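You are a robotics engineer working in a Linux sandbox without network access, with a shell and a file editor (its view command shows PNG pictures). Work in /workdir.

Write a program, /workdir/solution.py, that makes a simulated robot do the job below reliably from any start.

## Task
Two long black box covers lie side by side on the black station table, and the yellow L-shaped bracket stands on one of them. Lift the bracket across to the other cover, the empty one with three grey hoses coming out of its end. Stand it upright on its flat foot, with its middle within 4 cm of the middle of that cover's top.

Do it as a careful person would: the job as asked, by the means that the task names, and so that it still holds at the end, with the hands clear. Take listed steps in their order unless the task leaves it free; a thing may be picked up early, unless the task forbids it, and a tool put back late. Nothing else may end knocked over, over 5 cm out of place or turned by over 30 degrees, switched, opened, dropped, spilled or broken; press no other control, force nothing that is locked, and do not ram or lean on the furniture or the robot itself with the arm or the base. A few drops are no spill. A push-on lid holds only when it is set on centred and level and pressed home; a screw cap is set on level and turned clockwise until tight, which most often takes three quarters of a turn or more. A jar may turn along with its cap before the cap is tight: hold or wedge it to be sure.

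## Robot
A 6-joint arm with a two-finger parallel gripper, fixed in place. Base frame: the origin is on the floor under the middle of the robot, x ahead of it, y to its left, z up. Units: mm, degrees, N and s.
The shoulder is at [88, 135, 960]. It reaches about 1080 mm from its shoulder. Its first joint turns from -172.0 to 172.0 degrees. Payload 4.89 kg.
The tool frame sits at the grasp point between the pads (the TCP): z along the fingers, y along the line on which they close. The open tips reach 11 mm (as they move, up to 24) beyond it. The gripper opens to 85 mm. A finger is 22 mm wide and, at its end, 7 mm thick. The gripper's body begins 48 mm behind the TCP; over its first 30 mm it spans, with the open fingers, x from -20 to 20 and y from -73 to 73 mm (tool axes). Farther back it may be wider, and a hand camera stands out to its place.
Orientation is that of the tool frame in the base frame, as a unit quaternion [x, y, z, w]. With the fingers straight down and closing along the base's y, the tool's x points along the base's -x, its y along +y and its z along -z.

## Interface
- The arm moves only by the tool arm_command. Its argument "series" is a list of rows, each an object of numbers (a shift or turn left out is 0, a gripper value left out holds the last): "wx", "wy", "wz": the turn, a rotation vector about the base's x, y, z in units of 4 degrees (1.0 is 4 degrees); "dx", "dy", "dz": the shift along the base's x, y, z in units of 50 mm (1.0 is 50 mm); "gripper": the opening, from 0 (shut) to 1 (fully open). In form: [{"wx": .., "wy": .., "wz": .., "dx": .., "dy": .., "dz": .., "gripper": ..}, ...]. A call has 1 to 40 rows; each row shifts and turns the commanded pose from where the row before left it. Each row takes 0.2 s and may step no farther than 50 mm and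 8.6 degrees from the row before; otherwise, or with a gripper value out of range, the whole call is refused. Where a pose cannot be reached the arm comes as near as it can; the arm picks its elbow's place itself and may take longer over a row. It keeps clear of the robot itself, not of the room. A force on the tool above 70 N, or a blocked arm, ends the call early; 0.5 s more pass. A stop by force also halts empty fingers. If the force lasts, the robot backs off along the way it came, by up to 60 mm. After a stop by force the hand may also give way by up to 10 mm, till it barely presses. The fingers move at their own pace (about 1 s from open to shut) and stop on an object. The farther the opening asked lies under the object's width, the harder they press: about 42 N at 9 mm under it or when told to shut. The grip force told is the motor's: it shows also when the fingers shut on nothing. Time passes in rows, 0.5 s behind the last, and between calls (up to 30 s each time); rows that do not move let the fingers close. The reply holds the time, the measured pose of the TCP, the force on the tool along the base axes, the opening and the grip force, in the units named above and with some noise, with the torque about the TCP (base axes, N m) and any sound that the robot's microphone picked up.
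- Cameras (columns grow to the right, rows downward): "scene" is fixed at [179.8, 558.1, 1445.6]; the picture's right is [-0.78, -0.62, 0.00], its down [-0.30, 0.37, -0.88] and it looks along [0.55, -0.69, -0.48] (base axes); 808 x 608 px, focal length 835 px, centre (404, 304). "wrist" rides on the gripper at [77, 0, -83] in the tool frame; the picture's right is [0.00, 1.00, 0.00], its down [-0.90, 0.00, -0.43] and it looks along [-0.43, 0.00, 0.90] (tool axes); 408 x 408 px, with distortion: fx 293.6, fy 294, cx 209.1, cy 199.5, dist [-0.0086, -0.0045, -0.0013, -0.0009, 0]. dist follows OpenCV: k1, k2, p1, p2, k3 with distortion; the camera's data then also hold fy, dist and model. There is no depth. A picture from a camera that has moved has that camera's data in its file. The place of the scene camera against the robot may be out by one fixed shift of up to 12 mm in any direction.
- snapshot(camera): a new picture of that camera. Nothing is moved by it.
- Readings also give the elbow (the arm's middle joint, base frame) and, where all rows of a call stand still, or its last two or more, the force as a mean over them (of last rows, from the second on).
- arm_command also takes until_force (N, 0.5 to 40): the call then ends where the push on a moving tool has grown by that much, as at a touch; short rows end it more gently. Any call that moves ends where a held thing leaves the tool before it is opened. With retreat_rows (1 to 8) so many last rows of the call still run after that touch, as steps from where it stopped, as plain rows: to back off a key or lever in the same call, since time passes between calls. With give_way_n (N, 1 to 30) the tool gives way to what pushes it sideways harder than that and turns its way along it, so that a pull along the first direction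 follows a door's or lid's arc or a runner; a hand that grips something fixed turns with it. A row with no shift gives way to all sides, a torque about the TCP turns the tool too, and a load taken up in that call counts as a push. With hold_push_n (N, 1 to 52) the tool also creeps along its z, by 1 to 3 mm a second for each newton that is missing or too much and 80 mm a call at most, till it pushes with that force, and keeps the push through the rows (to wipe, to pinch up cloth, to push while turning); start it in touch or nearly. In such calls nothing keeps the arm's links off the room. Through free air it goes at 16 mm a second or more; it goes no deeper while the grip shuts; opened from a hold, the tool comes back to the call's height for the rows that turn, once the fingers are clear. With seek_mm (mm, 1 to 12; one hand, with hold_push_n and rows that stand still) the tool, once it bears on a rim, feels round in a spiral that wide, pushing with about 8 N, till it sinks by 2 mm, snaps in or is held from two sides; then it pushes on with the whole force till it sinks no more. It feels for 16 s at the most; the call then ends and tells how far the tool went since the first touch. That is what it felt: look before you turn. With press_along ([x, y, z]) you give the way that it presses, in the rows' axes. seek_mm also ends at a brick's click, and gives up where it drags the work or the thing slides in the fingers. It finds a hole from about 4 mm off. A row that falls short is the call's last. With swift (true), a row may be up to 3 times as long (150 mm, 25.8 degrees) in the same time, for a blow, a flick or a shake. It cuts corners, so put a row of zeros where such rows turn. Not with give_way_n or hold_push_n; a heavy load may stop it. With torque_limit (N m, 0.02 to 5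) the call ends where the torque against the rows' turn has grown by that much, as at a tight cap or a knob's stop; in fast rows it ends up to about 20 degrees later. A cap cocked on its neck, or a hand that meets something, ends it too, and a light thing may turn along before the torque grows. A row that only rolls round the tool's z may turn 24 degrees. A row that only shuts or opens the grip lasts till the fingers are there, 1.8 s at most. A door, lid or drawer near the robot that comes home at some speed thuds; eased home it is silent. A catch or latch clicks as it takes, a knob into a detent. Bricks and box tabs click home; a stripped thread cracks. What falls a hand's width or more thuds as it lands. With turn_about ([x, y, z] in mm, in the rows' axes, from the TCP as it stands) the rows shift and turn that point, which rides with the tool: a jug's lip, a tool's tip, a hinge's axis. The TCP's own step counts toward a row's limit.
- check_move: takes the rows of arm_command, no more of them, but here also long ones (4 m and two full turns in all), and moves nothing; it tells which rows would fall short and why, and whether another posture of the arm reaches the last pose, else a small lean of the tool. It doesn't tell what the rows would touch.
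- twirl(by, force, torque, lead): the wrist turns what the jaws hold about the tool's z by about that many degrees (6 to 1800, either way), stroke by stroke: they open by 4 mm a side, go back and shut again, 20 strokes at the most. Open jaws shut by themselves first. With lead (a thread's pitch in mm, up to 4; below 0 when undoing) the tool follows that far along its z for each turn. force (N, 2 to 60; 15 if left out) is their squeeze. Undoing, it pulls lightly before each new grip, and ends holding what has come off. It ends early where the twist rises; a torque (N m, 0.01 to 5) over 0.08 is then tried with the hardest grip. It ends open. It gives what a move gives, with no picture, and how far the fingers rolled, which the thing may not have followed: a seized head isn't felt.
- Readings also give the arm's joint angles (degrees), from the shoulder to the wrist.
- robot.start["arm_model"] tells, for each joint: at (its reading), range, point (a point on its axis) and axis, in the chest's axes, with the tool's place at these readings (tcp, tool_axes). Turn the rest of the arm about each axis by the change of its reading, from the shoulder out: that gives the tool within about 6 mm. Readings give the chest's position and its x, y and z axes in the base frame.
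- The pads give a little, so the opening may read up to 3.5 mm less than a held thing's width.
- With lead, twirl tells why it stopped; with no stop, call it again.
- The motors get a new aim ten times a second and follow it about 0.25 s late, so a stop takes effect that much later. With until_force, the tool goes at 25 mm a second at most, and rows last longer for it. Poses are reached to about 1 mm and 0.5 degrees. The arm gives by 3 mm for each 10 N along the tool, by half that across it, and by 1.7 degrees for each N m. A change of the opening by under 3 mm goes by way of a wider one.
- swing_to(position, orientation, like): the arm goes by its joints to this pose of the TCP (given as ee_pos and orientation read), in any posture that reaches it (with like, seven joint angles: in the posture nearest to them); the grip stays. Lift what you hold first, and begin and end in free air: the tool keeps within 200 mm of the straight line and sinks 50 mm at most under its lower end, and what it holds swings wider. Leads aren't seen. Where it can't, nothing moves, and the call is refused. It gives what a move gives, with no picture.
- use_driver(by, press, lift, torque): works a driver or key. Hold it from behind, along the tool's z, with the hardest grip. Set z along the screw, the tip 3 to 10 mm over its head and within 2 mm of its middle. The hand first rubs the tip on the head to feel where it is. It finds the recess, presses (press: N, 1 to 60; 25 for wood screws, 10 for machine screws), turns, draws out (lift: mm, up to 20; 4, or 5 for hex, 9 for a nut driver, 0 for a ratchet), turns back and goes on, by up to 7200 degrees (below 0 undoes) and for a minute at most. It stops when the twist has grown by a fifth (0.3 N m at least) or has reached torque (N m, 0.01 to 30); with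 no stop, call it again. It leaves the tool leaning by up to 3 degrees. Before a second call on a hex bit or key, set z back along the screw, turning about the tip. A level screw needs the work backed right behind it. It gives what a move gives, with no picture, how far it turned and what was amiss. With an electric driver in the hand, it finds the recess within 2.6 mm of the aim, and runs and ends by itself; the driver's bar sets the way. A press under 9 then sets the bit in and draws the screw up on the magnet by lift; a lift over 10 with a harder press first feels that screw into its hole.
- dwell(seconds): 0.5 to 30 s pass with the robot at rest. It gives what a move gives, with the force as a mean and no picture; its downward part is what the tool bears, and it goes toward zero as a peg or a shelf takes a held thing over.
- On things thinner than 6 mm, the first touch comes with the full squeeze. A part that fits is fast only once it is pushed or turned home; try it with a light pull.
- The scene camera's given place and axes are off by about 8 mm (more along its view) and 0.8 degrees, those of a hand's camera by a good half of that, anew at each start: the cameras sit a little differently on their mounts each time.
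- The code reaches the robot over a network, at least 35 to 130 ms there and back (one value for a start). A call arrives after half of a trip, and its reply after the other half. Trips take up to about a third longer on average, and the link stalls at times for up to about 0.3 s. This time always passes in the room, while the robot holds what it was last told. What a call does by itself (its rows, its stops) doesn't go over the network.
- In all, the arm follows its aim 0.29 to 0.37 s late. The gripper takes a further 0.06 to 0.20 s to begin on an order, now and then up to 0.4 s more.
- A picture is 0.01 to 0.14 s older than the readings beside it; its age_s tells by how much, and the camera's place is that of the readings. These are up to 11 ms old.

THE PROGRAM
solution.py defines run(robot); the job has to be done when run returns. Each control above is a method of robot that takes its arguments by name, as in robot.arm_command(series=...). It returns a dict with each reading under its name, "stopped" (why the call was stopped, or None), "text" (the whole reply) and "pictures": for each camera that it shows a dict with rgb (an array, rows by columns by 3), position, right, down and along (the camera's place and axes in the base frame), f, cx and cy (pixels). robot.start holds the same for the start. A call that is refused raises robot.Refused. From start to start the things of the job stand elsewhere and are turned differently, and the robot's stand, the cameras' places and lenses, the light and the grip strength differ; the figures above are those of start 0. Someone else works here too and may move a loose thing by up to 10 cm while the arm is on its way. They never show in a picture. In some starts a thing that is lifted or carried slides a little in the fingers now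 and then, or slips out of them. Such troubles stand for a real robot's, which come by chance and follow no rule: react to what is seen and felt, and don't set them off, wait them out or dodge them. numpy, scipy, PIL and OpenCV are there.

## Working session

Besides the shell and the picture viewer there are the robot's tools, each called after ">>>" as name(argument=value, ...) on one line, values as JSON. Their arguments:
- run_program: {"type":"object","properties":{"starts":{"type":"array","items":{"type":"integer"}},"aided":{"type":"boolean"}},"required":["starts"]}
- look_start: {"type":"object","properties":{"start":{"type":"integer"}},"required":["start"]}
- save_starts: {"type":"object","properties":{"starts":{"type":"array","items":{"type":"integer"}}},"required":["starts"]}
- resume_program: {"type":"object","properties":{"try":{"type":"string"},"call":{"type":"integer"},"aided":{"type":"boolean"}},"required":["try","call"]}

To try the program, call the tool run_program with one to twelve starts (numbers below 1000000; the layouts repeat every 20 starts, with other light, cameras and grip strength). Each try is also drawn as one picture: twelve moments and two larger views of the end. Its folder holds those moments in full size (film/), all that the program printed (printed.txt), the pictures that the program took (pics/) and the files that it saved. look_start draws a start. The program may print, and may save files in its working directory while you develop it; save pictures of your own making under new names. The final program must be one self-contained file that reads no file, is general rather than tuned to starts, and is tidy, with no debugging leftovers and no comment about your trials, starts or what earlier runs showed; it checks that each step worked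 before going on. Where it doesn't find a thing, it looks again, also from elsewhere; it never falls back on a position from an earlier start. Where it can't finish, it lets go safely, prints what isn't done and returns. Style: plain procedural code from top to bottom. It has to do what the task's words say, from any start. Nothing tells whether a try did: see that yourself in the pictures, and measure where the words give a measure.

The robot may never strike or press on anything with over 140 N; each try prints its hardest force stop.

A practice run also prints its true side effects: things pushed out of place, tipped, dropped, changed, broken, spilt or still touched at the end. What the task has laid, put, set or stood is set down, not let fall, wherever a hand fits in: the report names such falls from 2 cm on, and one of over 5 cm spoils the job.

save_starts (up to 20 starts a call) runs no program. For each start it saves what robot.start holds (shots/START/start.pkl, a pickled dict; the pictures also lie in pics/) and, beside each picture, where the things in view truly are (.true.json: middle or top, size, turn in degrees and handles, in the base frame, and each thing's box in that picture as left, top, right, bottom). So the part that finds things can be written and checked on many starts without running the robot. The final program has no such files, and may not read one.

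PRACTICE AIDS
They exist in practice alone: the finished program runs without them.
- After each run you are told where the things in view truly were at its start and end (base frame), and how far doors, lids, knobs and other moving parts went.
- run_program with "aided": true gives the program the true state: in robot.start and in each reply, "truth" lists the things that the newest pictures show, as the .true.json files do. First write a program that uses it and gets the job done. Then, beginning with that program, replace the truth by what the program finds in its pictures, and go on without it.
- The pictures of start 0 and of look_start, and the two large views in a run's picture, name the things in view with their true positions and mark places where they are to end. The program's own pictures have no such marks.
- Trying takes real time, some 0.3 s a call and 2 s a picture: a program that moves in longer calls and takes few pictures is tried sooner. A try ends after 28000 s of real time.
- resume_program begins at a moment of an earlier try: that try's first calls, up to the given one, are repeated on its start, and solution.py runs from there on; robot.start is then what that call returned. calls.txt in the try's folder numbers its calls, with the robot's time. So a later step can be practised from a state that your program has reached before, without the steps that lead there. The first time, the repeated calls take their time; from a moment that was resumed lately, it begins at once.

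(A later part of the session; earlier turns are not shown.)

```bash
cd /workdir && ls && wc -l part1.py part2.py && cat part1.py
```

```text
brief.py
calls.py
common.py
dbg.py
dbg.txt
ed.py
fallshort.py
geo.py
geo2.py
gripopt.py
m_scene0.png
m_scene1.png
m_scene2.png
m_wrist.png
masks.py
mk.py
part1.py
part1_v2.py
part2.py
part2_v2.py
pics
replay.py
runs
shape.py
shots
show.py
simplan.py
solution.py
sp.txt
stage_drop.py
start0
t1.py
t2.py
t3.py
t4.py
vis0.py
z.png
z2.png
  335 part1.py
  493 part2.py
  828 total
"""Lift the yellow bracket from its cover and stand it on the middle of the empty cover.

Poses are 4 x 4 matrices; lengths are in mm and angles in degrees.
Bracket frame: origin under the middle of the foot, x along the upright plate, y toward it, z up.
Cover frame: origin on the top between its two slots, x along the slots away from the robot, z up.
Table frame: the same axes, with the origin on the table midway between the covers.
"""
import itertools

import cv2
import numpy as np
from scipy.ndimage import gaussian_filter1d, map_coordinates
from scipy.optimize import least_squares
from scipy.spatial.transform import Rotation

# The bracket as convex pieces: (outline in x and z, extent in y), each with its mirror image in x.
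HALF_SHAPE = [
    ([(-20, 0), (50, 0), (50, 10.5), (-20, 10.5)], (-41, 41)),
    ([(-20, 0), (40, 0), (40, 57.6), (-20, 57.6)], (21.5, 41)),
    ([(0, 0), (40, 0), (40, 93), (0, 53)], (21.5, 41)),
    ([(11.6, 0), (50, 0), (50, 89.6), (48.1, 94.1), (43.6, 96), (15, 96), (11.6, 92.6)], (21.5, 41)),
]
PIECES = [np.array([(side * x, y, z) for x, z in profile for y in extent], float)
          for profile, extent in HALF_SHAPE for side in (1, -1)]
CORNERS = np.vstack(PIECES)
PIECE_ENDS = np.cumsum([len(piece) for piece in PIECES])[:-1]
MIDDLE = np.array([0.0, 0.0, 48.0])
# Grips as the fingers' angle and the TCP's place: from an end, on plate or foot; and across a prong (y, z).
END_GRIPS = [(90, -4, 22), (105, -18, 0), (120, -32, 3)]
PRONG_GRIPS = [(-105, 14, 79), (-90, 16, 83), (-75, 14, 85), (-45, 14, 86), (-25, 23, 88), (-8, 21, 86),
               (0, 31, 86), (30, 36, 87), (85, 40, 78), (105, 40, 76), (126, 40, 77), (141, 45, 76)]
SLOT_LENGTH = 108.0
SLOT_SPACING = 66.0
SLOT_OFFSET = 4.0              # the slots lie this far beyond a cover's centre line
COVER_EXTENT = (76.0, 240.0)   # no cover reaches farther than this from its frame's origin
COVER_HEIGHT = 130.0
# Boxes, in the table frame, that the hand avoids if it can: chuck, its stand, bolts, hoses, loose parts.
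FIXTURES = [((30, 155, 0), (150, 205, 115)), ((-55, 205, 0), (150, 500, 150)), ((106, -12, 48), (125, 58, 72)),
            ((95, -200, 0), (125, -135, 110)), ((-400, -600, 0), (400, -190, 50))]
OPENING = 52.0                 # clears the plate, and lets one finger into the notch
HOVER = 100.0                  # the approach to a grip starts this far back along the fingers
CLEARANCE = 45.0               # of the carried bracket above the covers
SKIM = 20.0                    # of the carried bracket above the table, between the covers
TOLERANCE = 25.0               # measured distance from the cover's middle that counts as placed
REGRIP_COST = 300.0            # planning costs are in degrees of the hand's lean
ATTEMPTS = 40


# ---------------------------------------------------------------- poses

def shift(x=0.0, y=0.0, z=0.0):
    pose = np.eye(4)
    pose[:3, 3] = x, y, z
    return pose


def turn(x=0.0, y=0.0, z=0.0):
    pose = np.eye(4)
    pose[:3, :3] = cv2.Rodrigues(np.radians([x, y, z]))[0]
    return pose


def apply(pose, points):
    return np.asarray(points, float) @ pose[:3, :3].T + pose[:3, 3]


def relative(frame, pose):
    return np.linalg.solve(frame, pose)


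def difference(start, end):
    """Shift and rotation vector from one pose to another, in the base axes."""
    rotation = Rotation.from_matrix(end[:3, :3] @ start[:3, :3].T)
    return end[:3, 3] - start[:3, 3], rotation.as_rotvec(degrees=True)


def close_to(first, second, distance, angle):
    offset, rotation = difference(first, second)
    return np.linalg.norm(offset) < distance and np.linalg.norm(rotation) < angle


def nudged(bracket, step):
    """The bracket shifted by step[:3] and turned about its middle by step[3:]."""
    middle = apply(bracket, MIDDLE)
    return shift(*(middle + step[:3])) @ turn(*step[3:6]) @ shift(*-middle) @ bracket


def heading_of(vector):
    return np.degrees(np.arctan2(vector[1], vector[0]))


def tilt_of(bracket):
    return np.degrees(np.arccos(np.clip(bracket[2, 2], -1, 1)))


def lowest(bracket):
    return apply(bracket, CORNERS)[:, 2].min()


# How the bracket can lie: on its foot, on either end, on its back, or on both free edges.
RESTS = [turn(), turn(y=90), turn(y=-90), turn(x=-90), turn(x=126)]
ON_TOE = turn(x=22)   # let go like this, it settles on its foot


# ---------------------------------------------------------------- pictures

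def make_view(picture, mount=None):
    """A picture with its camera's pose, put right by the error of its mount, and its yellow patches."""
    camera = np.eye(4)
    camera[:3] = np.column_stack([picture[key] for key in ("right", "down", "along", "position")])
    rgb = cv2.GaussianBlur(picture["rgb"].astype(np.float32), (0, 0), 0.6)
    grey = rgb.mean(axis=2)
    usable = (grey > 20) & (rgb.max(axis=2) < 245) & (np.ptp(rgb, axis=2) < 0.35 * grey)
    cast = np.median(rgb[usable] / grey[usable, None], axis=0) if usable.any() else 1.0
    red, green, blue = np.moveaxis(rgb / cast, 2, 0)
    yellow = (red - blue > 0.1 * red + 24) & (green - blue > 0.38 * (red - blue)) & (green < 1.15 * red)
    glaring = (rgb[..., 0] > 240) & (rgb[..., 1] > 225) & (rgb[..., 1] - rgb[..., 2] > 25) & (green - blue > 25)
    mask = cv2.morphologyEx((yellow | glaring).astype(np.uint8), cv2.MORPH_OPEN, np.ones((3, 3), np.uint8))
    patches = cv2.findContours(mask, cv2.RETR_EXTERNAL, cv2.CHAIN_APPROX_NONE)[0]
    patches = sorted((p for p in patches if cv2.contourArea(p) > 250), key=cv2.contourArea, reverse=True)
    return dict(picture, camera=camera if mount is None else camera @ mount, grey=grey,
                yellowness=0.6 * red + 0.4 * green - blue, patches=patches)


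def to_pixels(view, points):
    local = apply(np.linalg.inv(view["camera"]), points)
    depth = np.maximum(local[..., 2], 5.0)
    x, y = local[..., 0] / depth, local[..., 1] / depth
    if view.get("dist") is not None:
        k1, k2, p1, p2, k3 = view["dist"]
        a, b = np.clip(x, -1, 1), np.clip(y, -1, 1)
        r2 = a * a + b * b
        gain = 1 + r2 * (k1 + r2 * (k2 + r2 * k3))
        x = x * gain + 2 * p1 * a * b + p2 * (r2 + 2 * a * a)
        y = y * gain + 2 * p2 * a * b + p1 * (r2 + 2 * b * b)
    return np.stack([view["cx"] + view["f"] * x, view["cy"] + view.get("fy", view["f"]) * y], axis=-1)


def with_patch(view, patch):
    """The view with one yellow patch as a mask, and that patch's edge to a fraction of a pixel.

    Dim yellow may be the bracket's reflection, so it gets little weight and few edge points.
    """
    height, width = view["grey"].shape
    mask = cv2.drawContours(np.zeros((height, width), np.uint8), [patch], 0, 1, -1)
    points = gaussian_filter1d(patch[:, 0].astype(float), 1.5, axis=0, mode="wrap")
    along = np.roll(points, -1, axis=0) - np.roll(points, 1, axis=0)
    outward = along[:, ::-1] * [-1, 1] / (np.linalg.norm(along, axis=1, keepdims=True) + 1e-9)
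    steps = np.arange(-4, 3.1, 0.25)
    probes = points[:, None] + steps[:, None] * outward[:, None]
    values = map_coordinates(view["yellowness"], [probes[..., 1], probes[..., 0]], order=1, mode="nearest")
    weights = np.maximum(-np.gradient(values, axis=1), 0) ** 3 + 1e-9
    edge = points + outward * (weights @ steps / weights.sum(axis=1))[:, None]
    contrast = values[:, :12].max(axis=1) - values[:, -6:].min(axis=1)
    sharpness = np.clip(contrast / max(np.percentile(contrast, 70), 1), 0, 1)
    inside = np.all((points > 3) & (points < [width - 4, height - 4]), axis=1)
    running = np.cumsum(inside * (sharpness > 0.3) * sharpness ** 2)
    kept = np.unique(np.searchsorted(running, np.linspace(0, running[-1], 150)[1:]))
    strength = np.clip(view["yellowness"] / max(np.median(view["yellowness"][mask > 0]), 1), 0, 1)
    return dict(view, mask=mask, mask_weights=mask * strength ** 3, edge=edge[kept])


# ---------------------------------------------------------------- seeing the bracket

def piece_outlines(view, bracket):
    pieces = np.split(to_pixels(view, apply(bracket, CORNERS)), PIECE_ENDS)
    return [p[cv2.convexHull(p.astype(np.float32), returnPoints=False)[:, 0]] for p in pieces]


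def silhouette(view, bracket):
    mask = np.zeros(view["grey"].shape, np.uint8)
    for outline in piece_outlines(view, bracket):
        cv2.fillConvexPoly(mask, np.round(outline * 8).astype(np.int32), 1, shift=3)
    return mask


def overlap(view, bracket):
    drawn = silhouette(view, bracket) > 0
    return np.count_nonzero(view["mask"][drawn]) / (np.count_nonzero(drawn) + view["mask_weights"][~drawn].sum())


def edge_errors(view, bracket):
    """Signed distance, in pixels, of each point of the yellow edge from the model's silhouette."""
    errors = np.full(len(view["edge"]), np.inf)
    for outline in piece_outlines(view, bracket):
        normals = np.diff(outline, axis=0, append=outline[:1])[:, ::-1] * [1, -1]
        normals /= np.linalg.norm(normals, axis=1, keepdims=True) + 1e-12
        errors = np.minimum(errors, (view["edge"] @ normals.T - (normals * outline).sum(axis=1)).max(axis=1))
    return errors


def agreement(view, bracket):
    """From 0 to 1: how well a pose explains both the area and the edge of the yellow patch."""
    tolerance = max(1.0, np.sqrt(np.count_nonzero(view["mask"])) / 90)
    return (overlap(view, bracket) + np.mean(np.abs(edge_errors(view, bracket)) < tolerance)) / 2


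def robust_fit(errors, count):
    """Parameters that minimise the errors: first broadly, then ignoring the outliers."""
    step = np.zeros(count)
    for scale in (3.0, 0.6):
        step = least_squares(lambda s: errors(s - 10), step + 10, loss="cauchy", f_scale=scale,
                             max_nfev=25, ftol=1e-3).x - 10
    return step


def refine(view, bracket, levelness):
    """Fit the bracket to the yellow edge; levelness is how firmly it keeps its tilt."""
    step = robust_fit(lambda s: np.r_[edge_errors(view, nudged(bracket, s)), s[:3] / 100,
                                      np.tile(s[3:5], 10) * levelness], 6)
    return nudged(bracket, step)


def place_on_patch(view, attitude):
    """The bracket in that attitude, placed so that its silhouette has the patch's middle and size."""
    seen = cv2.moments(view["mask"], True)
    target = np.array([seen["m10"], seen["m01"]]) / seen["m00"]
    pixel, depth = target, view["f"] * np.sqrt(9000 / seen["m00"])
    for _ in range(3):
        ray = np.append((pixel - [view["cx"], view["cy"]]) / view["f"], 1)
        bracket = shift(*apply(view["camera"], ray * depth)) @ attitude @ shift(*-MIDDLE)
        drawn = cv2.moments(silhouette(view, bracket), True)
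        if drawn["m00"] == 0:
            break
        scale = np.sqrt(drawn["m00"] / seen["m00"])
        pixel = target + (pixel - np.array([drawn["m10"], drawn["m01"]]) / drawn["m00"]) / scale
        depth *= scale
    return bracket


def in_full_view(view, bracket):
    """Whether the bracket would lie inside the picture and near enough to be made out."""
    pixels = to_pixels(view, apply(bracket, CORNERS))
    inside = np.all((pixels > -10) & (pixels < np.array(view["grey"].shape[::-1]) + 10))
    return inside and np.linalg.norm(bracket[:3, 3] - view["camera"][:3, 3]) < 2.5 * view["f"]


def detect_bracket(view):
    """The best match in a picture as (agreement, pose, view of its patch), however the bracket lies."""
    best = (0.0, None, view)
    for patch in view["patches"][:2]:
        seen = with_patch(view, patch)
        for rests, tries, levelness in ((RESTS[:1], 4, 2.0), (RESTS, 10, 0.02)):
            guesses = [place_on_patch(seen, turn(z=yaw) @ rest) for rest in rests for yaw in range(0, 360, 12)]
            for guess in sorted(guesses, key=lambda pose: -overlap(seen, pose))[:tries]:
                bracket = refine(seen, guess, levelness)
                if in_full_view(seen, bracket):
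                    best = max(best, (agreement(seen, bracket), bracket, seen), key=lambda match: match[0])
            if best[0] > 0.88:
                return best
    return best


def fit_mount(views, bracket):
    """Solve for the standing bracket and the error of the hand camera's mount together."""
    def corrected(step):
        mount = shift(*step[6:9]) @ turn(*step[9:])
        return nudged(bracket, step), mount, [dict(view, camera=view["camera"] @ mount) for view in views]

    def errors(step):
        pose, _, moved = corrected(step)
        return np.concatenate([edge_errors(view, pose) for view in moved]
                              + [np.tile(pose[:2, 2], 10) * 200, step[6:9] / 15, step[9:]])

    pose, mount, moved = corrected(robust_fit(errors, 12))
    return min(agreement(view, pose) for view in moved), pose, mount


def shows(view, bracket, slack):
    """Whether the largest yellow patch is the bracket within that many mm of this pose, even if partly hidden."""
    if not view["patches"]:
        return False
    seen = with_patch(view, view["patches"][0])
    drawn = [silhouette(seen, bracket @ shift(*offset)) for offset in itertools.product((-slack, slack), repeat=3)]
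    stray = seen["mask_weights"][~np.any(drawn, axis=0)].sum()
    return stray < 0.05 * seen["mask_weights"].sum() and overlap(seen, bracket) > 0.2


def fit_near(view, guesses):
    """The best (agreement, pose) for the largest yellow patch, starting from the likeliest guesses."""
    best = (0.0, guesses[0])
    if not view["patches"]:
        return best
    seen = with_patch(view, view["patches"][0])
    for guess in guesses[:1] + sorted(guesses[1:], key=lambda pose: -overlap(seen, pose))[:5]:
        bracket = refine(seen, guess, 0.01)
        best = max(best, (agreement(seen, bracket), bracket), key=lambda match: match[0])
        if best[0] > 0.85:
            break
    return best


# ---------------------------------------------------------------- seeing the covers

def slot_darkness(view, frame, reach, cell):
    """Top view of the frame's plane that tells how much darker each thin line is than its surroundings."""
    x, y = np.meshgrid(*[np.arange(-reach, reach + cell / 2, cell)] * 2)
    pixels = to_pixels(view, apply(frame, np.stack([x, y, 0 * x], axis=-1))).astype(np.float32)
    top = cv2.remap(view["grey"], pixels[..., 0], pixels[..., 1], cv2.INTER_LINEAR)
    size = 2 * int(9 / cell) + 1
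    around = cv2.morphologyEx(top, cv2.MORPH_CLOSE, cv2.getStructuringElement(cv2.MORPH_ELLIPSE, (size, size)))
    return (around - top) / (around + 6)


def detect_covers(view, centre, reach=650.0, cell=2.0):
    """Frames of the covers whose pair of slots shows at the height of that point, the clearest first."""
    darkness = slot_darkness(view, shift(*centre), reach, cell)
    size = len(darkness)
    middle = ((size - 1) / 2, (size - 1) / 2)
    quarter, half_gap = round(SLOT_LENGTH / 4 / cell), round(SLOT_SPACING / 2 / cell)
    beyond = round((SLOT_LENGTH / 2 + 8) / cell)

    def mean_over(image, length, width):
        return cv2.blur(image, (2 * int(length / cell / 2) + 1, 2 * int(width / cell / 2) + 1))

    found = []
    for angle in np.arange(-90, 90, 2.0):
        turned = cv2.warpAffine(darkness, cv2.getRotationMatrix2D(middle, angle, 1), (size, size))
        bars = cv2.dilate(mean_over(turned, SLOT_LENGTH / 2, 0), np.ones((3, 1), np.uint8))
        ends = mean_over(turned, 12, 4)
        signs = list(itertools.product((1, -1), repeat=2))
        halves = np.array([np.roll(bars, (i * half_gap, j * quarter), (0, 1)) for i, j in signs])
        overrun = sum(np.roll(ends, (i * half_gap, j * beyond), (0, 1)) for i, j in signs) / 4
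        plain = mean_over(turned, SLOT_LENGTH, 40)
        clutter = plain + np.roll(plain, 2 * half_gap, 0) + np.roll(plain, -2 * half_gap, 0)
        score = cv2.GaussianBlur((halves.min(axis=0) + halves.mean(axis=0)) / 2 - overrun - clutter, (0, 0), 0.8)
        for _ in range(2):
            _, value, _, spot = cv2.minMaxLoc(score)
            found.append((value, shift(*centre) @ turn(z=angle) @ shift(*(np.array(spot) - middle) * cell)))
            cv2.circle(score, spot, int(100 / cell), 0, -1)
    covers = []
    for value, cover in sorted(found, key=lambda item: -item[0]):
        if value > 0.25 and all(np.linalg.norm(cover[:3, 3] - other[:3, 3]) > 100 for other in covers):
            covers.append(cover @ turn(z=0 if cover[:2, 0] @ cover[:2, 3] > 0 else 180) @ shift(-SLOT_OFFSET))
    return covers
```

```bash
cd /workdir && cat part2.py
```

```text
# ---------------------------------------------------------------- moving

def tool_attitude(heading, lean):
    """Fingers down, leaning their tips toward the heading; the camera is on the opposite side."""
    return turn(z=heading) @ turn(y=180 - lean)


def tool_pose(rig):
    rotation = Rotation.from_quat(rig["now"]["orientation"])
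    return shift(*rig["now"]["ee_pos"]) @ turn(*rotation.as_rotvec(degrees=True))


def tool_angles(tool):
    """Heading, pitch and roll; the heading is kept near the arm's own so that the wrist never winds up."""
    angles = Rotation.from_matrix((tool @ turn(y=180))[:3, :3]).as_euler("ZYX", degrees=True)
    outward = heading_of(tool[:3, 3])
    angles[0] = outward + (angles[0] - outward + 180) % 360 - 180
    return angles


def path_through(poses, step, step_angle):
    path = [poses[0]]
    for start, end in zip(poses, poses[1:]):
        first, last = (np.r_[pose[:3, 3], tool_angles(pose)] for pose in (start, end))
        change = last - first
        count = int(np.ceil(max(np.linalg.norm(change[:3]) / step,
                                np.hypot(abs(change[3]) + abs(change[5]), change[4]) / step_angle)))
        for x, y, z, heading, pitch, roll in np.linspace(first, last, count + 1)[1:]:
            path.append(shift(x, y, z) @ turn(z=heading) @ turn(y=pitch) @ turn(x=roll) @ turn(y=180))
    return path


def rows_through(poses, step, step_angle):
    path = path_through(poses, step, step_angle)
    return [dict(zip(("dx", "dy", "dz", "wx", "wy", "wz"), np.r_[offset / 50, rotation / 4].tolist()))
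            for offset, rotation in map(difference, path, path[1:])]


def command(rig, rows, **options):
    """Run the rows; false if they were stopped early."""
    for first in range(0, len(rows), 40):
        rig["now"] = rig["robot"].arm_command(series=rows[first:first + 40], **options)
        if rig["now"]["stopped"]:
            return False
    return True


def move(rig, *poses, step=35.0, step_angle=7.5, **options):
    """Go through the poses; true if the tool arrived at the last."""
    rows = rows_through([tool_pose(rig), *poses], step, step_angle) + [{}, {}]
    return command(rig, rows, **options) and close_to(tool_pose(rig), poses[-1], 6, 3)


def reachable(rig, *poses):
    rows = rows_through([tool_pose(rig), *poses], 500, 60) + [{}]
    try:
        return "fall short" not in rig["robot"].check_move(series=rows)["text"]
    except rig["robot"].Refused:
        return False


def raised(pose, height):
    return shift(z=max(0.0, height - pose[2, 3])) @ pose


def drawn_in(pose):
    """The pose brought so near to the robot that the hand can turn freely there."""
    return shift(*pose[:2, 3] * min(0.0, 660 / np.linalg.norm(pose[:2, 3]) - 1)) @ pose


def way_to(rig, target):
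    """Poses that take the empty hand up, above anything on the covers, and across to over the target."""
    up, above = (raised(pose, rig["free_height"]) for pose in (tool_pose(rig), target))
    return [up, drawn_in(up), drawn_in(above), above]


def travel(rig, target):
    """Take the empty hand to a pose; the last part, downward, by feel."""
    way = way_to(rig, target)
    return move(rig, *way) and (close_to(way[-1], target, 3, 1) or move(rig, target, step=6, until_force=8))


def set_opening(rig, width):
    command(rig, [{"gripper": width / 85}, {}, {}])


def load(rig):
    """The weight that hangs on the tool, in N."""
    rig["now"] = rig["robot"].dwell(seconds=0.6)
    return -rig["now"]["mean force"][2]


def holding(rig):
    return 5 < rig["now"]["gripper_width"] < 45 and rig["now"]["grasp_force"] > 5


# ---------------------------------------------------------------- looking

def look(rig, camera="wrist"):
    picture = rig["robot"].snapshot(camera=camera)["pictures"][camera]
    return make_view(picture, rig["mount"] if camera == "wrist" else None)


def look_at(rig, point, swing, lean, distance):
    """A wrist picture of the point, clear of the fingers; swing is the heading away from straight out."""
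    in_tool = apply(rig["camera_in_tool"], np.array([0, -0.14, 1]) * distance)
    for share in (0.0, 0.35, 0.7, 1.0):
        attitude = tool_attitude(heading_of(point) + swing * (1 - share), lean + (30 - lean) * share)
        target = raised(shift(*point) @ attitude @ shift(*-in_tool), rig["free_height"])
        if reachable(rig, *way_to(rig, target)):
            travel(rig, target)
            break
    return look(rig)


def search_views(rig):
    """Pictures of the whole work area: from where the arm is, then with the arm in other places."""
    yield look(rig, "scene")
    yield look(rig)
    height = rig["now"]["chest position"][2] + 220
    for heading in (0, 40, -40):
        travel(rig, turn(z=heading) @ shift(560, 0, height) @ tool_attitude(0, 5))
        yield look(rig)
        yield look(rig, "scene")


def search_bracket(rig):
    """A first, rough pose of the bracket."""
    for view in search_views(rig):
        score, bracket, _ = detect_bracket(view)
        if score > 0.7:
            return bracket
    return None


def survey_bracket(rig):
    """Look at the bracket from three sides, which gives its pose and the error of the hand camera's mount."""
    bracket, views = None, []
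    for swing, lean in [(-60, 10), (60, -25), (0, 0)] * 3:
        if bracket is None:
            bracket = search_bracket(rig)
        if bracket is None:
            return None
        score, bracket, view = detect_bracket(look_at(rig, apply(bracket, MIDDLE), swing, lean, 310))
        if score < 0.7:
            bracket = None
            continue
        views = views[-2:] + [dict(view, score=score)]
        if len(views) == 3:
            score, fitted, mount = fit_mount(views, bracket)
            if score > min(view["score"] for view in views) - 0.1 and close_to(np.eye(4), mount, 30, 3):
                rig["mount"] = mount
                return fitted
    return None


def is_over(cover, bracket):
    return np.all(np.abs(relative(cover, bracket)[:2, 3]) < np.add(COVER_EXTENT, 30))


def stands_on(cover, bracket):
    return is_over(cover, bracket) and abs(bracket[2, 3] - cover[2, 3]) < 10 and tilt_of(bracket) < 5


def find_covers(rig, bracket):
    """The cover under the bracket and the empty one beside it, both measured with the hand camera."""
    for view in search_views(rig):
        for rough in detect_covers(view, bracket[:3, 3]):
            if is_over(rough, bracket) or abs(relative(rough, bracket)[1, 3]) > COVER_EXTENT[1] + 30:
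                continue
            for lean, distance in ((15, 340), (25, 400)):
                goals = detect_covers(look_at(rig, rough[:3, 3], 0, lean, distance), rough[:3, 3], 200.0, 1.0)
                if goals and not is_over(goals[0], bracket):
                    opposite = goals[0] @ shift(relative(goals[0], bracket)[0, 3])
                    homes = detect_covers(look_at(rig, opposite[:3, 3], 0, -15, 370), opposite[:3, 3], 250.0)
                    return next((home for home in homes if is_over(home, bracket)), opposite), goals[0]
    return None


def locate_bracket(rig, near):
    """The bracket's pose from the hand camera. Unless it stands on a cover, two pictures have to agree."""
    between = apply(rig["table"], (0, 0, COVER_HEIGHT))
    sides = [(0, -10, 370), (55, 0, 340), (-55, 0, 340), (0, 15, 340)]
    matches = []
    for count, side in enumerate([None] + sides * 2):
        if count == 1:
            set_opening(rig, 85)
        if count == len(sides) + 1:
            rough = search_bracket(rig)
            near = near if rough is None else apply(rough, MIDDLE)
        view = look_at(rig, between if count == 1 and not matches else near, *side) if side else look(rig)
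        score, bracket, seen = detect_bracket(view)
        if score < 0.6:
            continue
        if score > 0.8 and any(stands_on(cover, bracket) for cover in rig["covers"]):
            return bracket
        matches = sorted(matches + [(score, bracket, seen)], key=lambda match: -match[0])[:3]
        near = apply(matches[0][1], MIDDLE)
        for (_, pose, _), (_, _, other_view) in itertools.permutations(matches, 2):
            fitted = refine(other_view, pose, 0.02)
            if agreement(other_view, fitted) > 0.75 and close_to(fitted, pose, 10, 6):
                return pose
    return None


# ---------------------------------------------------------------- planning

def grip_depth(angle, edge):
    """How far the TCP can pass a point that lies that far from the free edge, before the palm touches."""
    sin, cos = abs(np.sin(np.radians(angle))), np.cos(np.radians(angle))
    return 46 - min((edge + 12 * sin) / max(cos, 0.01), (50 + 12 * cos) / max(sin, 0.01), 50 * sin + edge * cos)


def all_grips():
    """(cost, tool pose in the bracket's frame): on the plate under its notch, on the foot, across a prong."""
    plate, foot = shift(0, 31, 52), shift(0, -6, 5) @ turn(x=90)
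    grips = []
    for angle in (0, 15, -15, 25, -25, 35, -35, 45, -45, 60, -60, 75, -75, 90, -90):
        grips.append((0, plate @ tool_attitude(0, angle) @ shift(z=grip_depth(angle, 44))))
        grips.append((20, foot @ tool_attitude(0, angle) @ shift(z=min(grip_depth(angle, 35), -1))))
    for face, side, (angle, x, z) in itertools.product((plate, foot), (1, -1), END_GRIPS):
        grips.append((40, face @ shift(side * x, 0, z) @ tool_attitude(0, side * angle)))
    for x, (angle, y, z) in itertools.product((31, -31), PRONG_GRIPS):
        grips.append((300, shift(x, y, z) @ tool_attitude(-90, angle)))
    return [(cost, grip @ turn(z=flip)) for cost, grip in grips for flip in (0, 180)]


def hand_points(camera):
    """Points through the fingers, their links, the palm, the wrist and the camera, in the tool's frame."""
    half = OPENING / 2
    boxes = [((-11, -half - 8, -15), (11, half + 8, 22)), ((-18, -half - 26, -48), (18, half + 26, -18)),
             ((-20, -68, -90), (20, 68, -48)), ((-40, -40, -200), (40, 40, -80)),
             (camera - (22, 24, 32), camera + (28, 24, 10))]
    return np.vstack([list(itertools.product(*np.linspace(low, high, 6).T)) for low, high in boxes])


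def hits_cover(rig, points):
    for cover in rig["covers"]:
        local = apply(np.linalg.inv(cover), points)
        if np.all(np.abs(local[local[:, 2] < 3, :2]) < COVER_EXTENT, axis=1).any():
            return True
    return False


def on_table(rig, bracket):
    return lowest(bracket) < rig["table"][2, 3] + SKIM


def pose_cost(rig, tool, floor):
    """How awkward it is to bring the hand to that pose along its fingers; infinite if it would hit something."""
    lean = 180 - tilt_of(tool)
    outward = tool[:2, 2] @ tool[:2, 3] / np.linalg.norm(tool[:2, 3])
    forearm = tool[2, 3] - 242 * tool[2, 2] - 100 * np.sin(np.arctan2(outward, -tool[2, 2]))
    if lean > 66 or forearm < rig["covers"][0][2, 3] + 75:
        return np.inf
    twist = abs(tool_angles(tool)[0] - heading_of(tool[:3, 3]))
    points = np.vstack([apply(tool @ shift(z=-back), rig["hand"]) for back in (0, HOVER / 2, HOVER)])
    if twist > 165 or points[:, 2].min() < floor + 1.5 or hits_cover(rig, points):
        return np.inf
    local = apply(np.linalg.inv(rig["table"]), points)
    intrusion = max(np.minimum(local - low, high - local).min(axis=1).max() for low, high in FIXTURES)
    return lean + twist / 30 + 100 * max(0.0, intrusion)


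def staging_places(rig):
    """(cost, pose) for each way to lay the bracket on the table between the covers, where it cannot fall off.

    The cost counts the regrips that it then takes to get the bracket upright and in line with the gap.
    """
    places, costs, steps = [], [], []
    for rest, yaw in itertools.product(RESTS + [ON_TOE], (0, 90, 180, 270)):
        centred = turn(z=yaw) @ rest @ shift(*-MIDDLE)
        places.append(rig["table"] @ shift(z=-lowest(centred)) @ centred)
        costs.append(REGRIP_COST if rest is RESTS[0] and yaw % 180 else np.inf)
        steps.append(REGRIP_COST * (3 if rest is ON_TOE else 1))
    fits = np.array([[cost + pose_cost(rig, place @ grip, lowest(place)) for place in places]
                     for cost, grip in rig["grips"]])
    for _ in RESTS:
        best_with_grip = (fits + costs).min(axis=1, keepdims=True)
        costs = np.minimum(costs, steps + (fits + best_with_grip).min(axis=0))
    return list(zip(costs, places))


def glide(grip, origin, place, level):
    """Tool poses that take the held bracket from over one pose to over another, its lowest point at that level."""
    brackets = [tool @ np.linalg.inv(grip) for tool in path_through([origin @ grip, place @ grip], 1000, 30)]
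    middles = np.linspace(apply(origin, MIDDLE), apply(place, MIDDLE), len(brackets))
    return [shift(*(middle - apply(bracket, MIDDLE))[:2], level - lowest(bracket)) @ bracket @ grip
            for bracket, middle in zip(brackets, middles)]


def low_glide(rig, grip, origin, place):
    """The lowest glide that passes the covers; the bracket may start in touch with one."""
    points = np.vstack([rig["hand"], apply(np.linalg.inv(grip), MIDDLE + 0.8 * (CORNERS - MIDDLE))])
    for level in itertools.count(lowest(origin) + SKIM, SKIM):
        poses = glide(grip, origin, place, level)
        if not any(hits_cover(rig, apply(tool, points)) for tool in path_through(poses, 20, 10)):
            return poses


def carry_route(rig, grip, origin, place):
    """The tool's way with the bracket: the poses that it passes by feel, then those above the covers."""
    by_feel = []
    if on_table(rig, origin):
        centred = shift(*(rig["table"][:3, 3] - apply(origin, MIDDLE))[:2]) @ origin
        by_feel, origin = low_glide(rig, grip, origin, centred), centred
        if on_table(rig, place):
            return by_feel + low_glide(rig, grip, origin, place), []
    return by_feel, glide(grip, origin, place, rig["covers"][1][2, 3] + CLEARANCE)


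def plan_transfer(rig, bracket):
    """The cheapest (grip, place) within reach: the goal if a firm grip serves both ends, else a staging place."""
    goal = rig["covers"][1]
    places = [(0, goal), (0, goal @ turn(z=180))] + rig["stages"]
    options = []
    for index, (grip_cost, grip) in enumerate(rig["grips"]):
        taking = pose_cost(rig, bracket @ grip, lowest(bracket))
        taking += 2 * REGRIP_COST * sum(close_to(bracket @ grip, tool, 25, 20) for tool in rig["failed"])
        for place_cost, place in places if taking < np.inf else []:
            risk = grip_cost * (1 if on_table(rig, place) else 20)
            turning = np.abs(tool_angles(place @ grip) - tool_angles(bracket @ grip)).sum() / 20
            options.append((taking + risk + turning + place_cost + pose_cost(rig, place @ grip, lowest(place)),
                            index, place))
    out_of_reach = set()
    for cost, index, place in sorted(options, key=lambda option: option[0]):
        if cost == np.inf or index in out_of_reach:
            continue
        grip = rig["grips"][index][1]
        by_feel, across = carry_route(rig, grip, bracket, place)
        before, after = (pose @ grip @ shift(z=-HOVER - 10) for pose in (bracket, place))
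        way_in = way_to(rig, before) + [before, bracket @ grip]
        with_reserve = [shift(*0.005 * tool[:2, 3]) @ tool for tool in by_feel + across]
        if reachable(rig, *way_in, *with_reserve, place @ grip, after, raised(after, rig["free_height"])):
            return grip, place
        if not reachable(rig, *way_in):
            out_of_reach.add(index)
    return None


# ---------------------------------------------------------------- handling

def withdraw(rig):
    """Open the hand and draw it back along its fingers."""
    set_opening(rig, OPENING)
    move(rig, tool_pose(rig) @ shift(z=-HOVER - 10), step=20)


def pick(rig, bracket, grip):
    """Approach in stages, check after each that the bracket is still there, and close. Gives what went wrong."""
    set_opening(rig, OPENING)
    for back in (HOVER, 0.66 * HOVER, 0):
        target = bracket @ grip @ shift(z=-back)
        arrived = travel(rig, target) if back == HOVER else move(rig, target, step=5, until_force=6)
        if not shows(look(rig), bracket, 5):
            return "the bracket does not show where it was"
        if not arrived:
            return "the hand was stopped on its way to the bracket"
    set_opening(rig, 0)
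    return None if holding(rig) else "the fingers shut without a hold"


def measure_grip(rig, grip):
    """The tool's pose in the held bracket's frame as the hand camera sees it; it may have slid or swung."""
    tool, view = tool_pose(rig), look(rig)
    guesses = [shift(z=-sink) @ tool @ shift(z=10) @ turn(y=sign * swing) @ shift(z=-10) @ np.linalg.inv(grip)
               for sink in (0, 15, 30) for swing in range(0, 121, 12) for sign in (1, -1) if swing or sign > 0]
    score, bracket = fit_near(view, guesses)
    seen = relative(bracket, tool)
    between_pads = seen[:3, 1] @ grip[:3, 1] > 0.98 and abs(relative(grip, seen)[1, 3]) < 8
    return seen if score > 0.45 and between_pads and shows(view, bracket, 1.5) else grip


def lower_until_borne(rig, depth):
    """Lower the held bracket, by about that much at most, until what is under it takes its weight."""
    bottom = shift(z=-depth) @ tool_pose(rig)
    for _ in range(4):
        move(rig, bottom, step=3, until_force=8)
        for _ in range(3):
            if load(rig) < 1.2:
                return True
            move(rig, shift(z=-1.5) @ tool_pose(rig))
        if tool_pose(rig)[2, 3] < bottom[2, 3]:
            break
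    return load(rig) < 1.2


def set_down(rig, grip, place):
    """Level the held bracket over the place, as far as room and reach allow, and stand it there."""
    levelling = difference(tool_pose(rig), place @ grip)[1]
    for share in (0.0, 0.5, 1.0):
        bracket = nudged(place, np.r_[0, 0, 0, -share * levelling])
        standing = shift(z=lowest(place) - lowest(bracket)) @ bracket @ grip
        above = shift(z=12) @ standing
        if pose_cost(rig, above, lowest(place)) < np.inf and reachable(rig, above):
            move(rig, above, step=5, step_angle=3, until_force=8)
            break
    return lower_until_borne(rig, max(0.0, tool_pose(rig)[2, 3] - standing[2, 3]) + 15)


def let_go(rig):
    """Put whatever is still held down where it is, and take the hand away."""
    if holding(rig) and load(rig) > 2:
        lower_until_borne(rig, 250)
    withdraw(rig)


def transfer(rig, grip, place):
    """Lift the gripped bracket, carry it over and set it down. Gives what went wrong."""
    taken = tool_pose(rig)
    origin = taken @ np.linalg.inv(grip)
    by_feel, across = carry_route(rig, grip, origin, place)
    lifted = not by_feel or move(rig, *by_feel, step=5, step_angle=4, until_force=20)
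    lifted = lifted and (not across or move(rig, across[0], step=20))
    if not lifted and holding(rig):
        rig["failed"].append(taken)
        return "the lift was stopped"
    if load(rig) < 2:
        return "the fingers do not bear the bracket after the lift"
    actual = measure_grip(rig, grip)
    if across:
        if not close_to(actual, grip, 25, 20):
            if not close_to(actual, grip, np.inf, 20):
                rig["failed"].append(taken)
            below = across[0] @ np.linalg.inv(grip)
            set_down(rig, actual, shift(z=lowest(origin) - lowest(below)) @ below)
            return "the bracket moved in the fingers and was put back down"
        sunk = max(lowest(tool @ np.linalg.inv(grip)) - lowest(tool @ np.linalg.inv(actual)) for tool in across)
        higher = [shift(z=sunk) @ tool for tool in across]
        if sunk > 8 and reachable(rig, *higher):
            across = higher
        arrived = move(rig, *across, step=25, step_angle=6)
        if not holding(rig):
            return "the bracket slipped out of the fingers on the way"
        if not (arrived or move(rig, across[-1], step=5, step_angle=4, until_force=20)):
            return "the carry was stopped"
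        actual = measure_grip(rig, actual)
    return None if set_down(rig, actual, place) else "nothing took the bracket's weight where it was lowered"


# ---------------------------------------------------------------- the job

def do_job(rig):
    """Gives None when the bracket stands on the goal, else what is not done."""
    bracket = survey_bracket(rig)
    if bracket is None:
        return "the yellow bracket was not found"
    rig["free_height"] = bracket[2, 3] + 148
    rig["covers"] = find_covers(rig, bracket)
    if rig["covers"] is None:
        return "the empty cover was not found"
    home, goal = rig["covers"]
    rig["table"] = goal @ shift(relative(goal, home)[0, 3] / 2, 0, -COVER_HEIGHT)
    rig["stages"] = staging_places(rig)
    for _ in range(ATTEMPTS):
        plan = plan_transfer(rig, bracket)
        if plan is None:
            return "no safe grip reaches the bracket as it lies"
        grip, place = plan
        missed = pick(rig, bracket, grip)
        trouble = missed or transfer(rig, grip, place)
        if trouble:
            print(f"Looking again: {trouble}.")
        expected = bracket if missed else tool_pose(rig) @ np.linalg.inv(grip)
        if close_to(tool_pose(rig), expected @ grip, HOVER - 10, 15):
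            let_go(rig)
        bracket = locate_bracket(rig, apply(expected, MIDDLE))
        if bracket is None:
            return "the bracket is lost from view"
        if missed and close_to(bracket, expected, 7, 7):
            rig["failed"].append(bracket @ grip)
        distance = np.linalg.norm(relative(goal, bracket)[:2, 3])
        if stands_on(goal, bracket) and distance < TOLERANCE:
            print(f"Done: the bracket stands {distance:.0f} mm from the middle of the other cover.")
            return None
    return f"the bracket does not stand on the other cover after {ATTEMPTS} attempts"


def run(robot):
    rig = {"robot": robot, "now": robot.start, "mount": None, "grips": all_grips(), "failed": [],
           "free_height": robot.start["ee_pos"][2]}
    rig["camera_in_tool"] = relative(tool_pose(rig), make_view(robot.start["pictures"]["wrist"])["camera"])
    rig["hand"] = hand_points(rig["camera_in_tool"][:3, 3])
    try:
        problem = do_job(rig)
    except robot.Refused as refusal:
        problem = f"the robot refused a call ({refusal})"
        if holding(rig):
            let_go(rig)
    if problem:
        print(f"Not done: {problem}.")
```

```bash
cd /workdir && cat dbg.py stage_drop.py brief.py ed.py calls.py show.py
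```

```text
# DEBUG
import pickle as _pk, time as _tm
np.set_printoptions(suppress=True, precision=1, linewidth=200)
def _f(x):
    if isinstance(x, np.ndarray) and x.shape == (4, 4):
        return 'P%s%s' % (x[:3, 3], Rotation.from_matrix(x[:3, :3]).as_euler('ZYX', degrees=True))
    if isinstance(x, dict): return '.'
    if isinstance(x, (tuple, list)): return '(' + ', '.join(map(_f, x)) + ')'
    if isinstance(x, float): return '%.2f' % x
    return str(x)
_T = [0]
_LF = open('dbg.txt','w')
def _p(x): _LF.write(x+'\n'); _LF.flush()
_print = print
def print(x): _p(x); _print('[%.0f] %s' % (_T[0], x))
def _wrap(n):
    f = globals()[n]
    def g(*a, **k):
        r = f(*a, **k); _p('  [%.1f] %s -> %s' % (_T[0], n, _f(r))); return r
    globals()[n] = g
for _n in 'detect_bracket fit_mount fit_held fit_near detect_covers plan_transfer measure_grip load pick set_down shows transfer locate_bracket'.split():
    if _n in globals(): _wrap(_n)
_run = run
def run(robot):
    import warnings; warnings.simplefilter('ignore')
    log = [('start', {}, robot.start)]
    class P:
        start = robot.start; Refused = robot.Refused
        def __getattr__(s, n):
            def g(**k):
                r = getattr(robot, n)(**k); log.append((n, k, r)); _T[0] = r.get('time', _T[0])
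                extra = {a: b for a, b in r.items() if a not in robot.start and not a.startswith(('mean', 'joints', 'taken', 'every', 'stopped', 'would'))}
                if r['stopped'] or extra: _p('  [%.1f] #%d %s %s %s w=%s F=%s %s' % (_T[0], len(log) - 1, n, str(r['stopped'])[:90], r.get('ee_pos'), r.get('gripper_width'), r.get('wrist_force'), str(extra)[:120]))
                return r
            return g
    try: _run(P())
    finally: _pk.dump(log, open('log.pkl', 'wb'))


# PRACTICE ONLY: put the bracket into a fallen state once, to exercise the recovery.
_transfer = transfer
_staged = []
def transfer(rig, grip, place):
    if _staged:
        return _transfer(rig, grip, place)
    rng = np.random.default_rng(int(rig["robot"].start["pictures"]["scene"]["rgb"].sum()))
    origin = tool_pose(rig) @ np.linalg.inv(grip)
    x = rng.choice([rng.uniform(-112, -70), rng.uniform(70, 112)])
    spot = rig["table"] @ shift(x, rng.uniform(10, 60) + (60 if x < 0 else 0), COVER_HEIGHT)
    spot = spot @ turn(z=heading_of(relative(rig["table"], place)[:, 0]) + rng.uniform(-1, 1) * (70 if x < 0 else 25)) @ shift(0, -20)
    by_feel, across = carry_route(rig, grip, origin, spot)
    move(rig, *by_feel, step=10); move(rig, *across, step=25, step_angle=6)
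    _staged.append(1)
    set_opening(rig, 85)
    return "STAGED release at x=%.0f" % x
import sys,re
for run in sys.argv[2:]:
    print('==',run); last=None;n=0
    for l in open(f'runs/{run}/dbg.txt'):
        l=re.sub(r' +',' ',l.strip()); l=re.sub(r'(-?\d+)\.\d?(?=[ \],])',r'\1',l)
        if 'detect_bracket' in l: continue
        if 'locate_bracket' in l or 'fit_mount' in l: last=re.search(r'(P.*?\]\[.*?\])',l); continue
        if 'plan_transfer' in l:
            n+=1
            if n>int(sys.argv[1]): break
            print('AT',last and last.group(1),l.replace('plan_transfer','')); continue
        if n<2 or any(k in l for k in ('detect_covers','shows','fit_near','pick','transfer ->','load','set_down')): continue
        l=re.sub(r'stopped in row (\d+): the force.*?pos ',r'force@\1 ',l).replace('arm_command ','').replace(' {}','')
        print('    ',l[:150])
def rep(s,a,b):
    assert s.count(a)==1,(s.count(a),a); return s.replace(a,b)
def between(s,a,b,new):
    i=s.index(a); j=s.index(b,i); return s[:i]+new+s[j:]
import pickle,sys,warnings;warnings.simplefilter('ignore')
exec(open('part1.py').read()+open('part2.py').read())
np.set_printoptions(suppress=True,precision=0)
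L=pickle.load(open(f'runs/{sys.argv[1]}/log.pkl','rb'))
for i in range(int(sys.argv[2]),int(sys.argv[3])+1):
    n,k,r=L[i]
    if 'ee_pos' in r:
        T=tool_pose({'now':r}); print(i,n[:3],len(k.get('series',[])),k.get('until_force',''),r['time'],T[:3,3],tool_angles(T),np.array(r['joint angles'])[[0,1,3,4,5,6]],r.get('mean force',r['wrist_force']),r['gripper_width'],(r['stopped'] or '')[:40],r.get('heard',''))
    elif len(sys.argv)>4: print(i,n,r['text'][:70].replace('\n',' '))
import pickle,cv2,numpy as np,sys
L=pickle.load(open(f'runs/{sys.argv[1]}/log.pkl','rb')); a,b=int(sys.argv[2]),int(sys.argv[3]); ims=[]
for i,(n,k,r) in enumerate(L):
    if a<=i<=b:
        if 'ee_pos' in r and len(sys.argv)<5: print(i,n,len(k.get('series',[])),r['time'],r['ee_pos'],r.get('mean force',r['wrist_force']),r['gripper_width'],r['grasp_force'],r['stopped'])
        for c,p in r['pictures'].items():
            im=cv2.resize(p['rgb'][:,:,::-1].copy(),(300,300),interpolation=cv2.INTER_AREA); cv2.putText(im,str(i),(5,25),0,.8,(0,255,0),2); ims.append(im)
while len(ims)%5: ims.append(ims[0]*0)
cv2.imwrite('z.png',np.vstack([np.hstack(ims[j:j+5]) for j in range(0,len(ims),5)]))
```

```bash
cd /workdir && cat part1.py part2.py dbg.py > solution.py && python -c "import ast;ast.parse(open('solution.py').read())" && ls runs | tail -30
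```

```text
004_start12
004_start3
004_start6
004_start7
004_start8
004_start9
005_start13
005_start14
005_start15
005_start16
005_start17
005_start18
005_start19
005_start23
005_start25
005_start30
005_start43
005_start63
006_start0
006_start1
006_start11
006_start13
006_start14
006_start19
006_start2
006_start4
006_start5
006_start7
006_start8
006_start9
```

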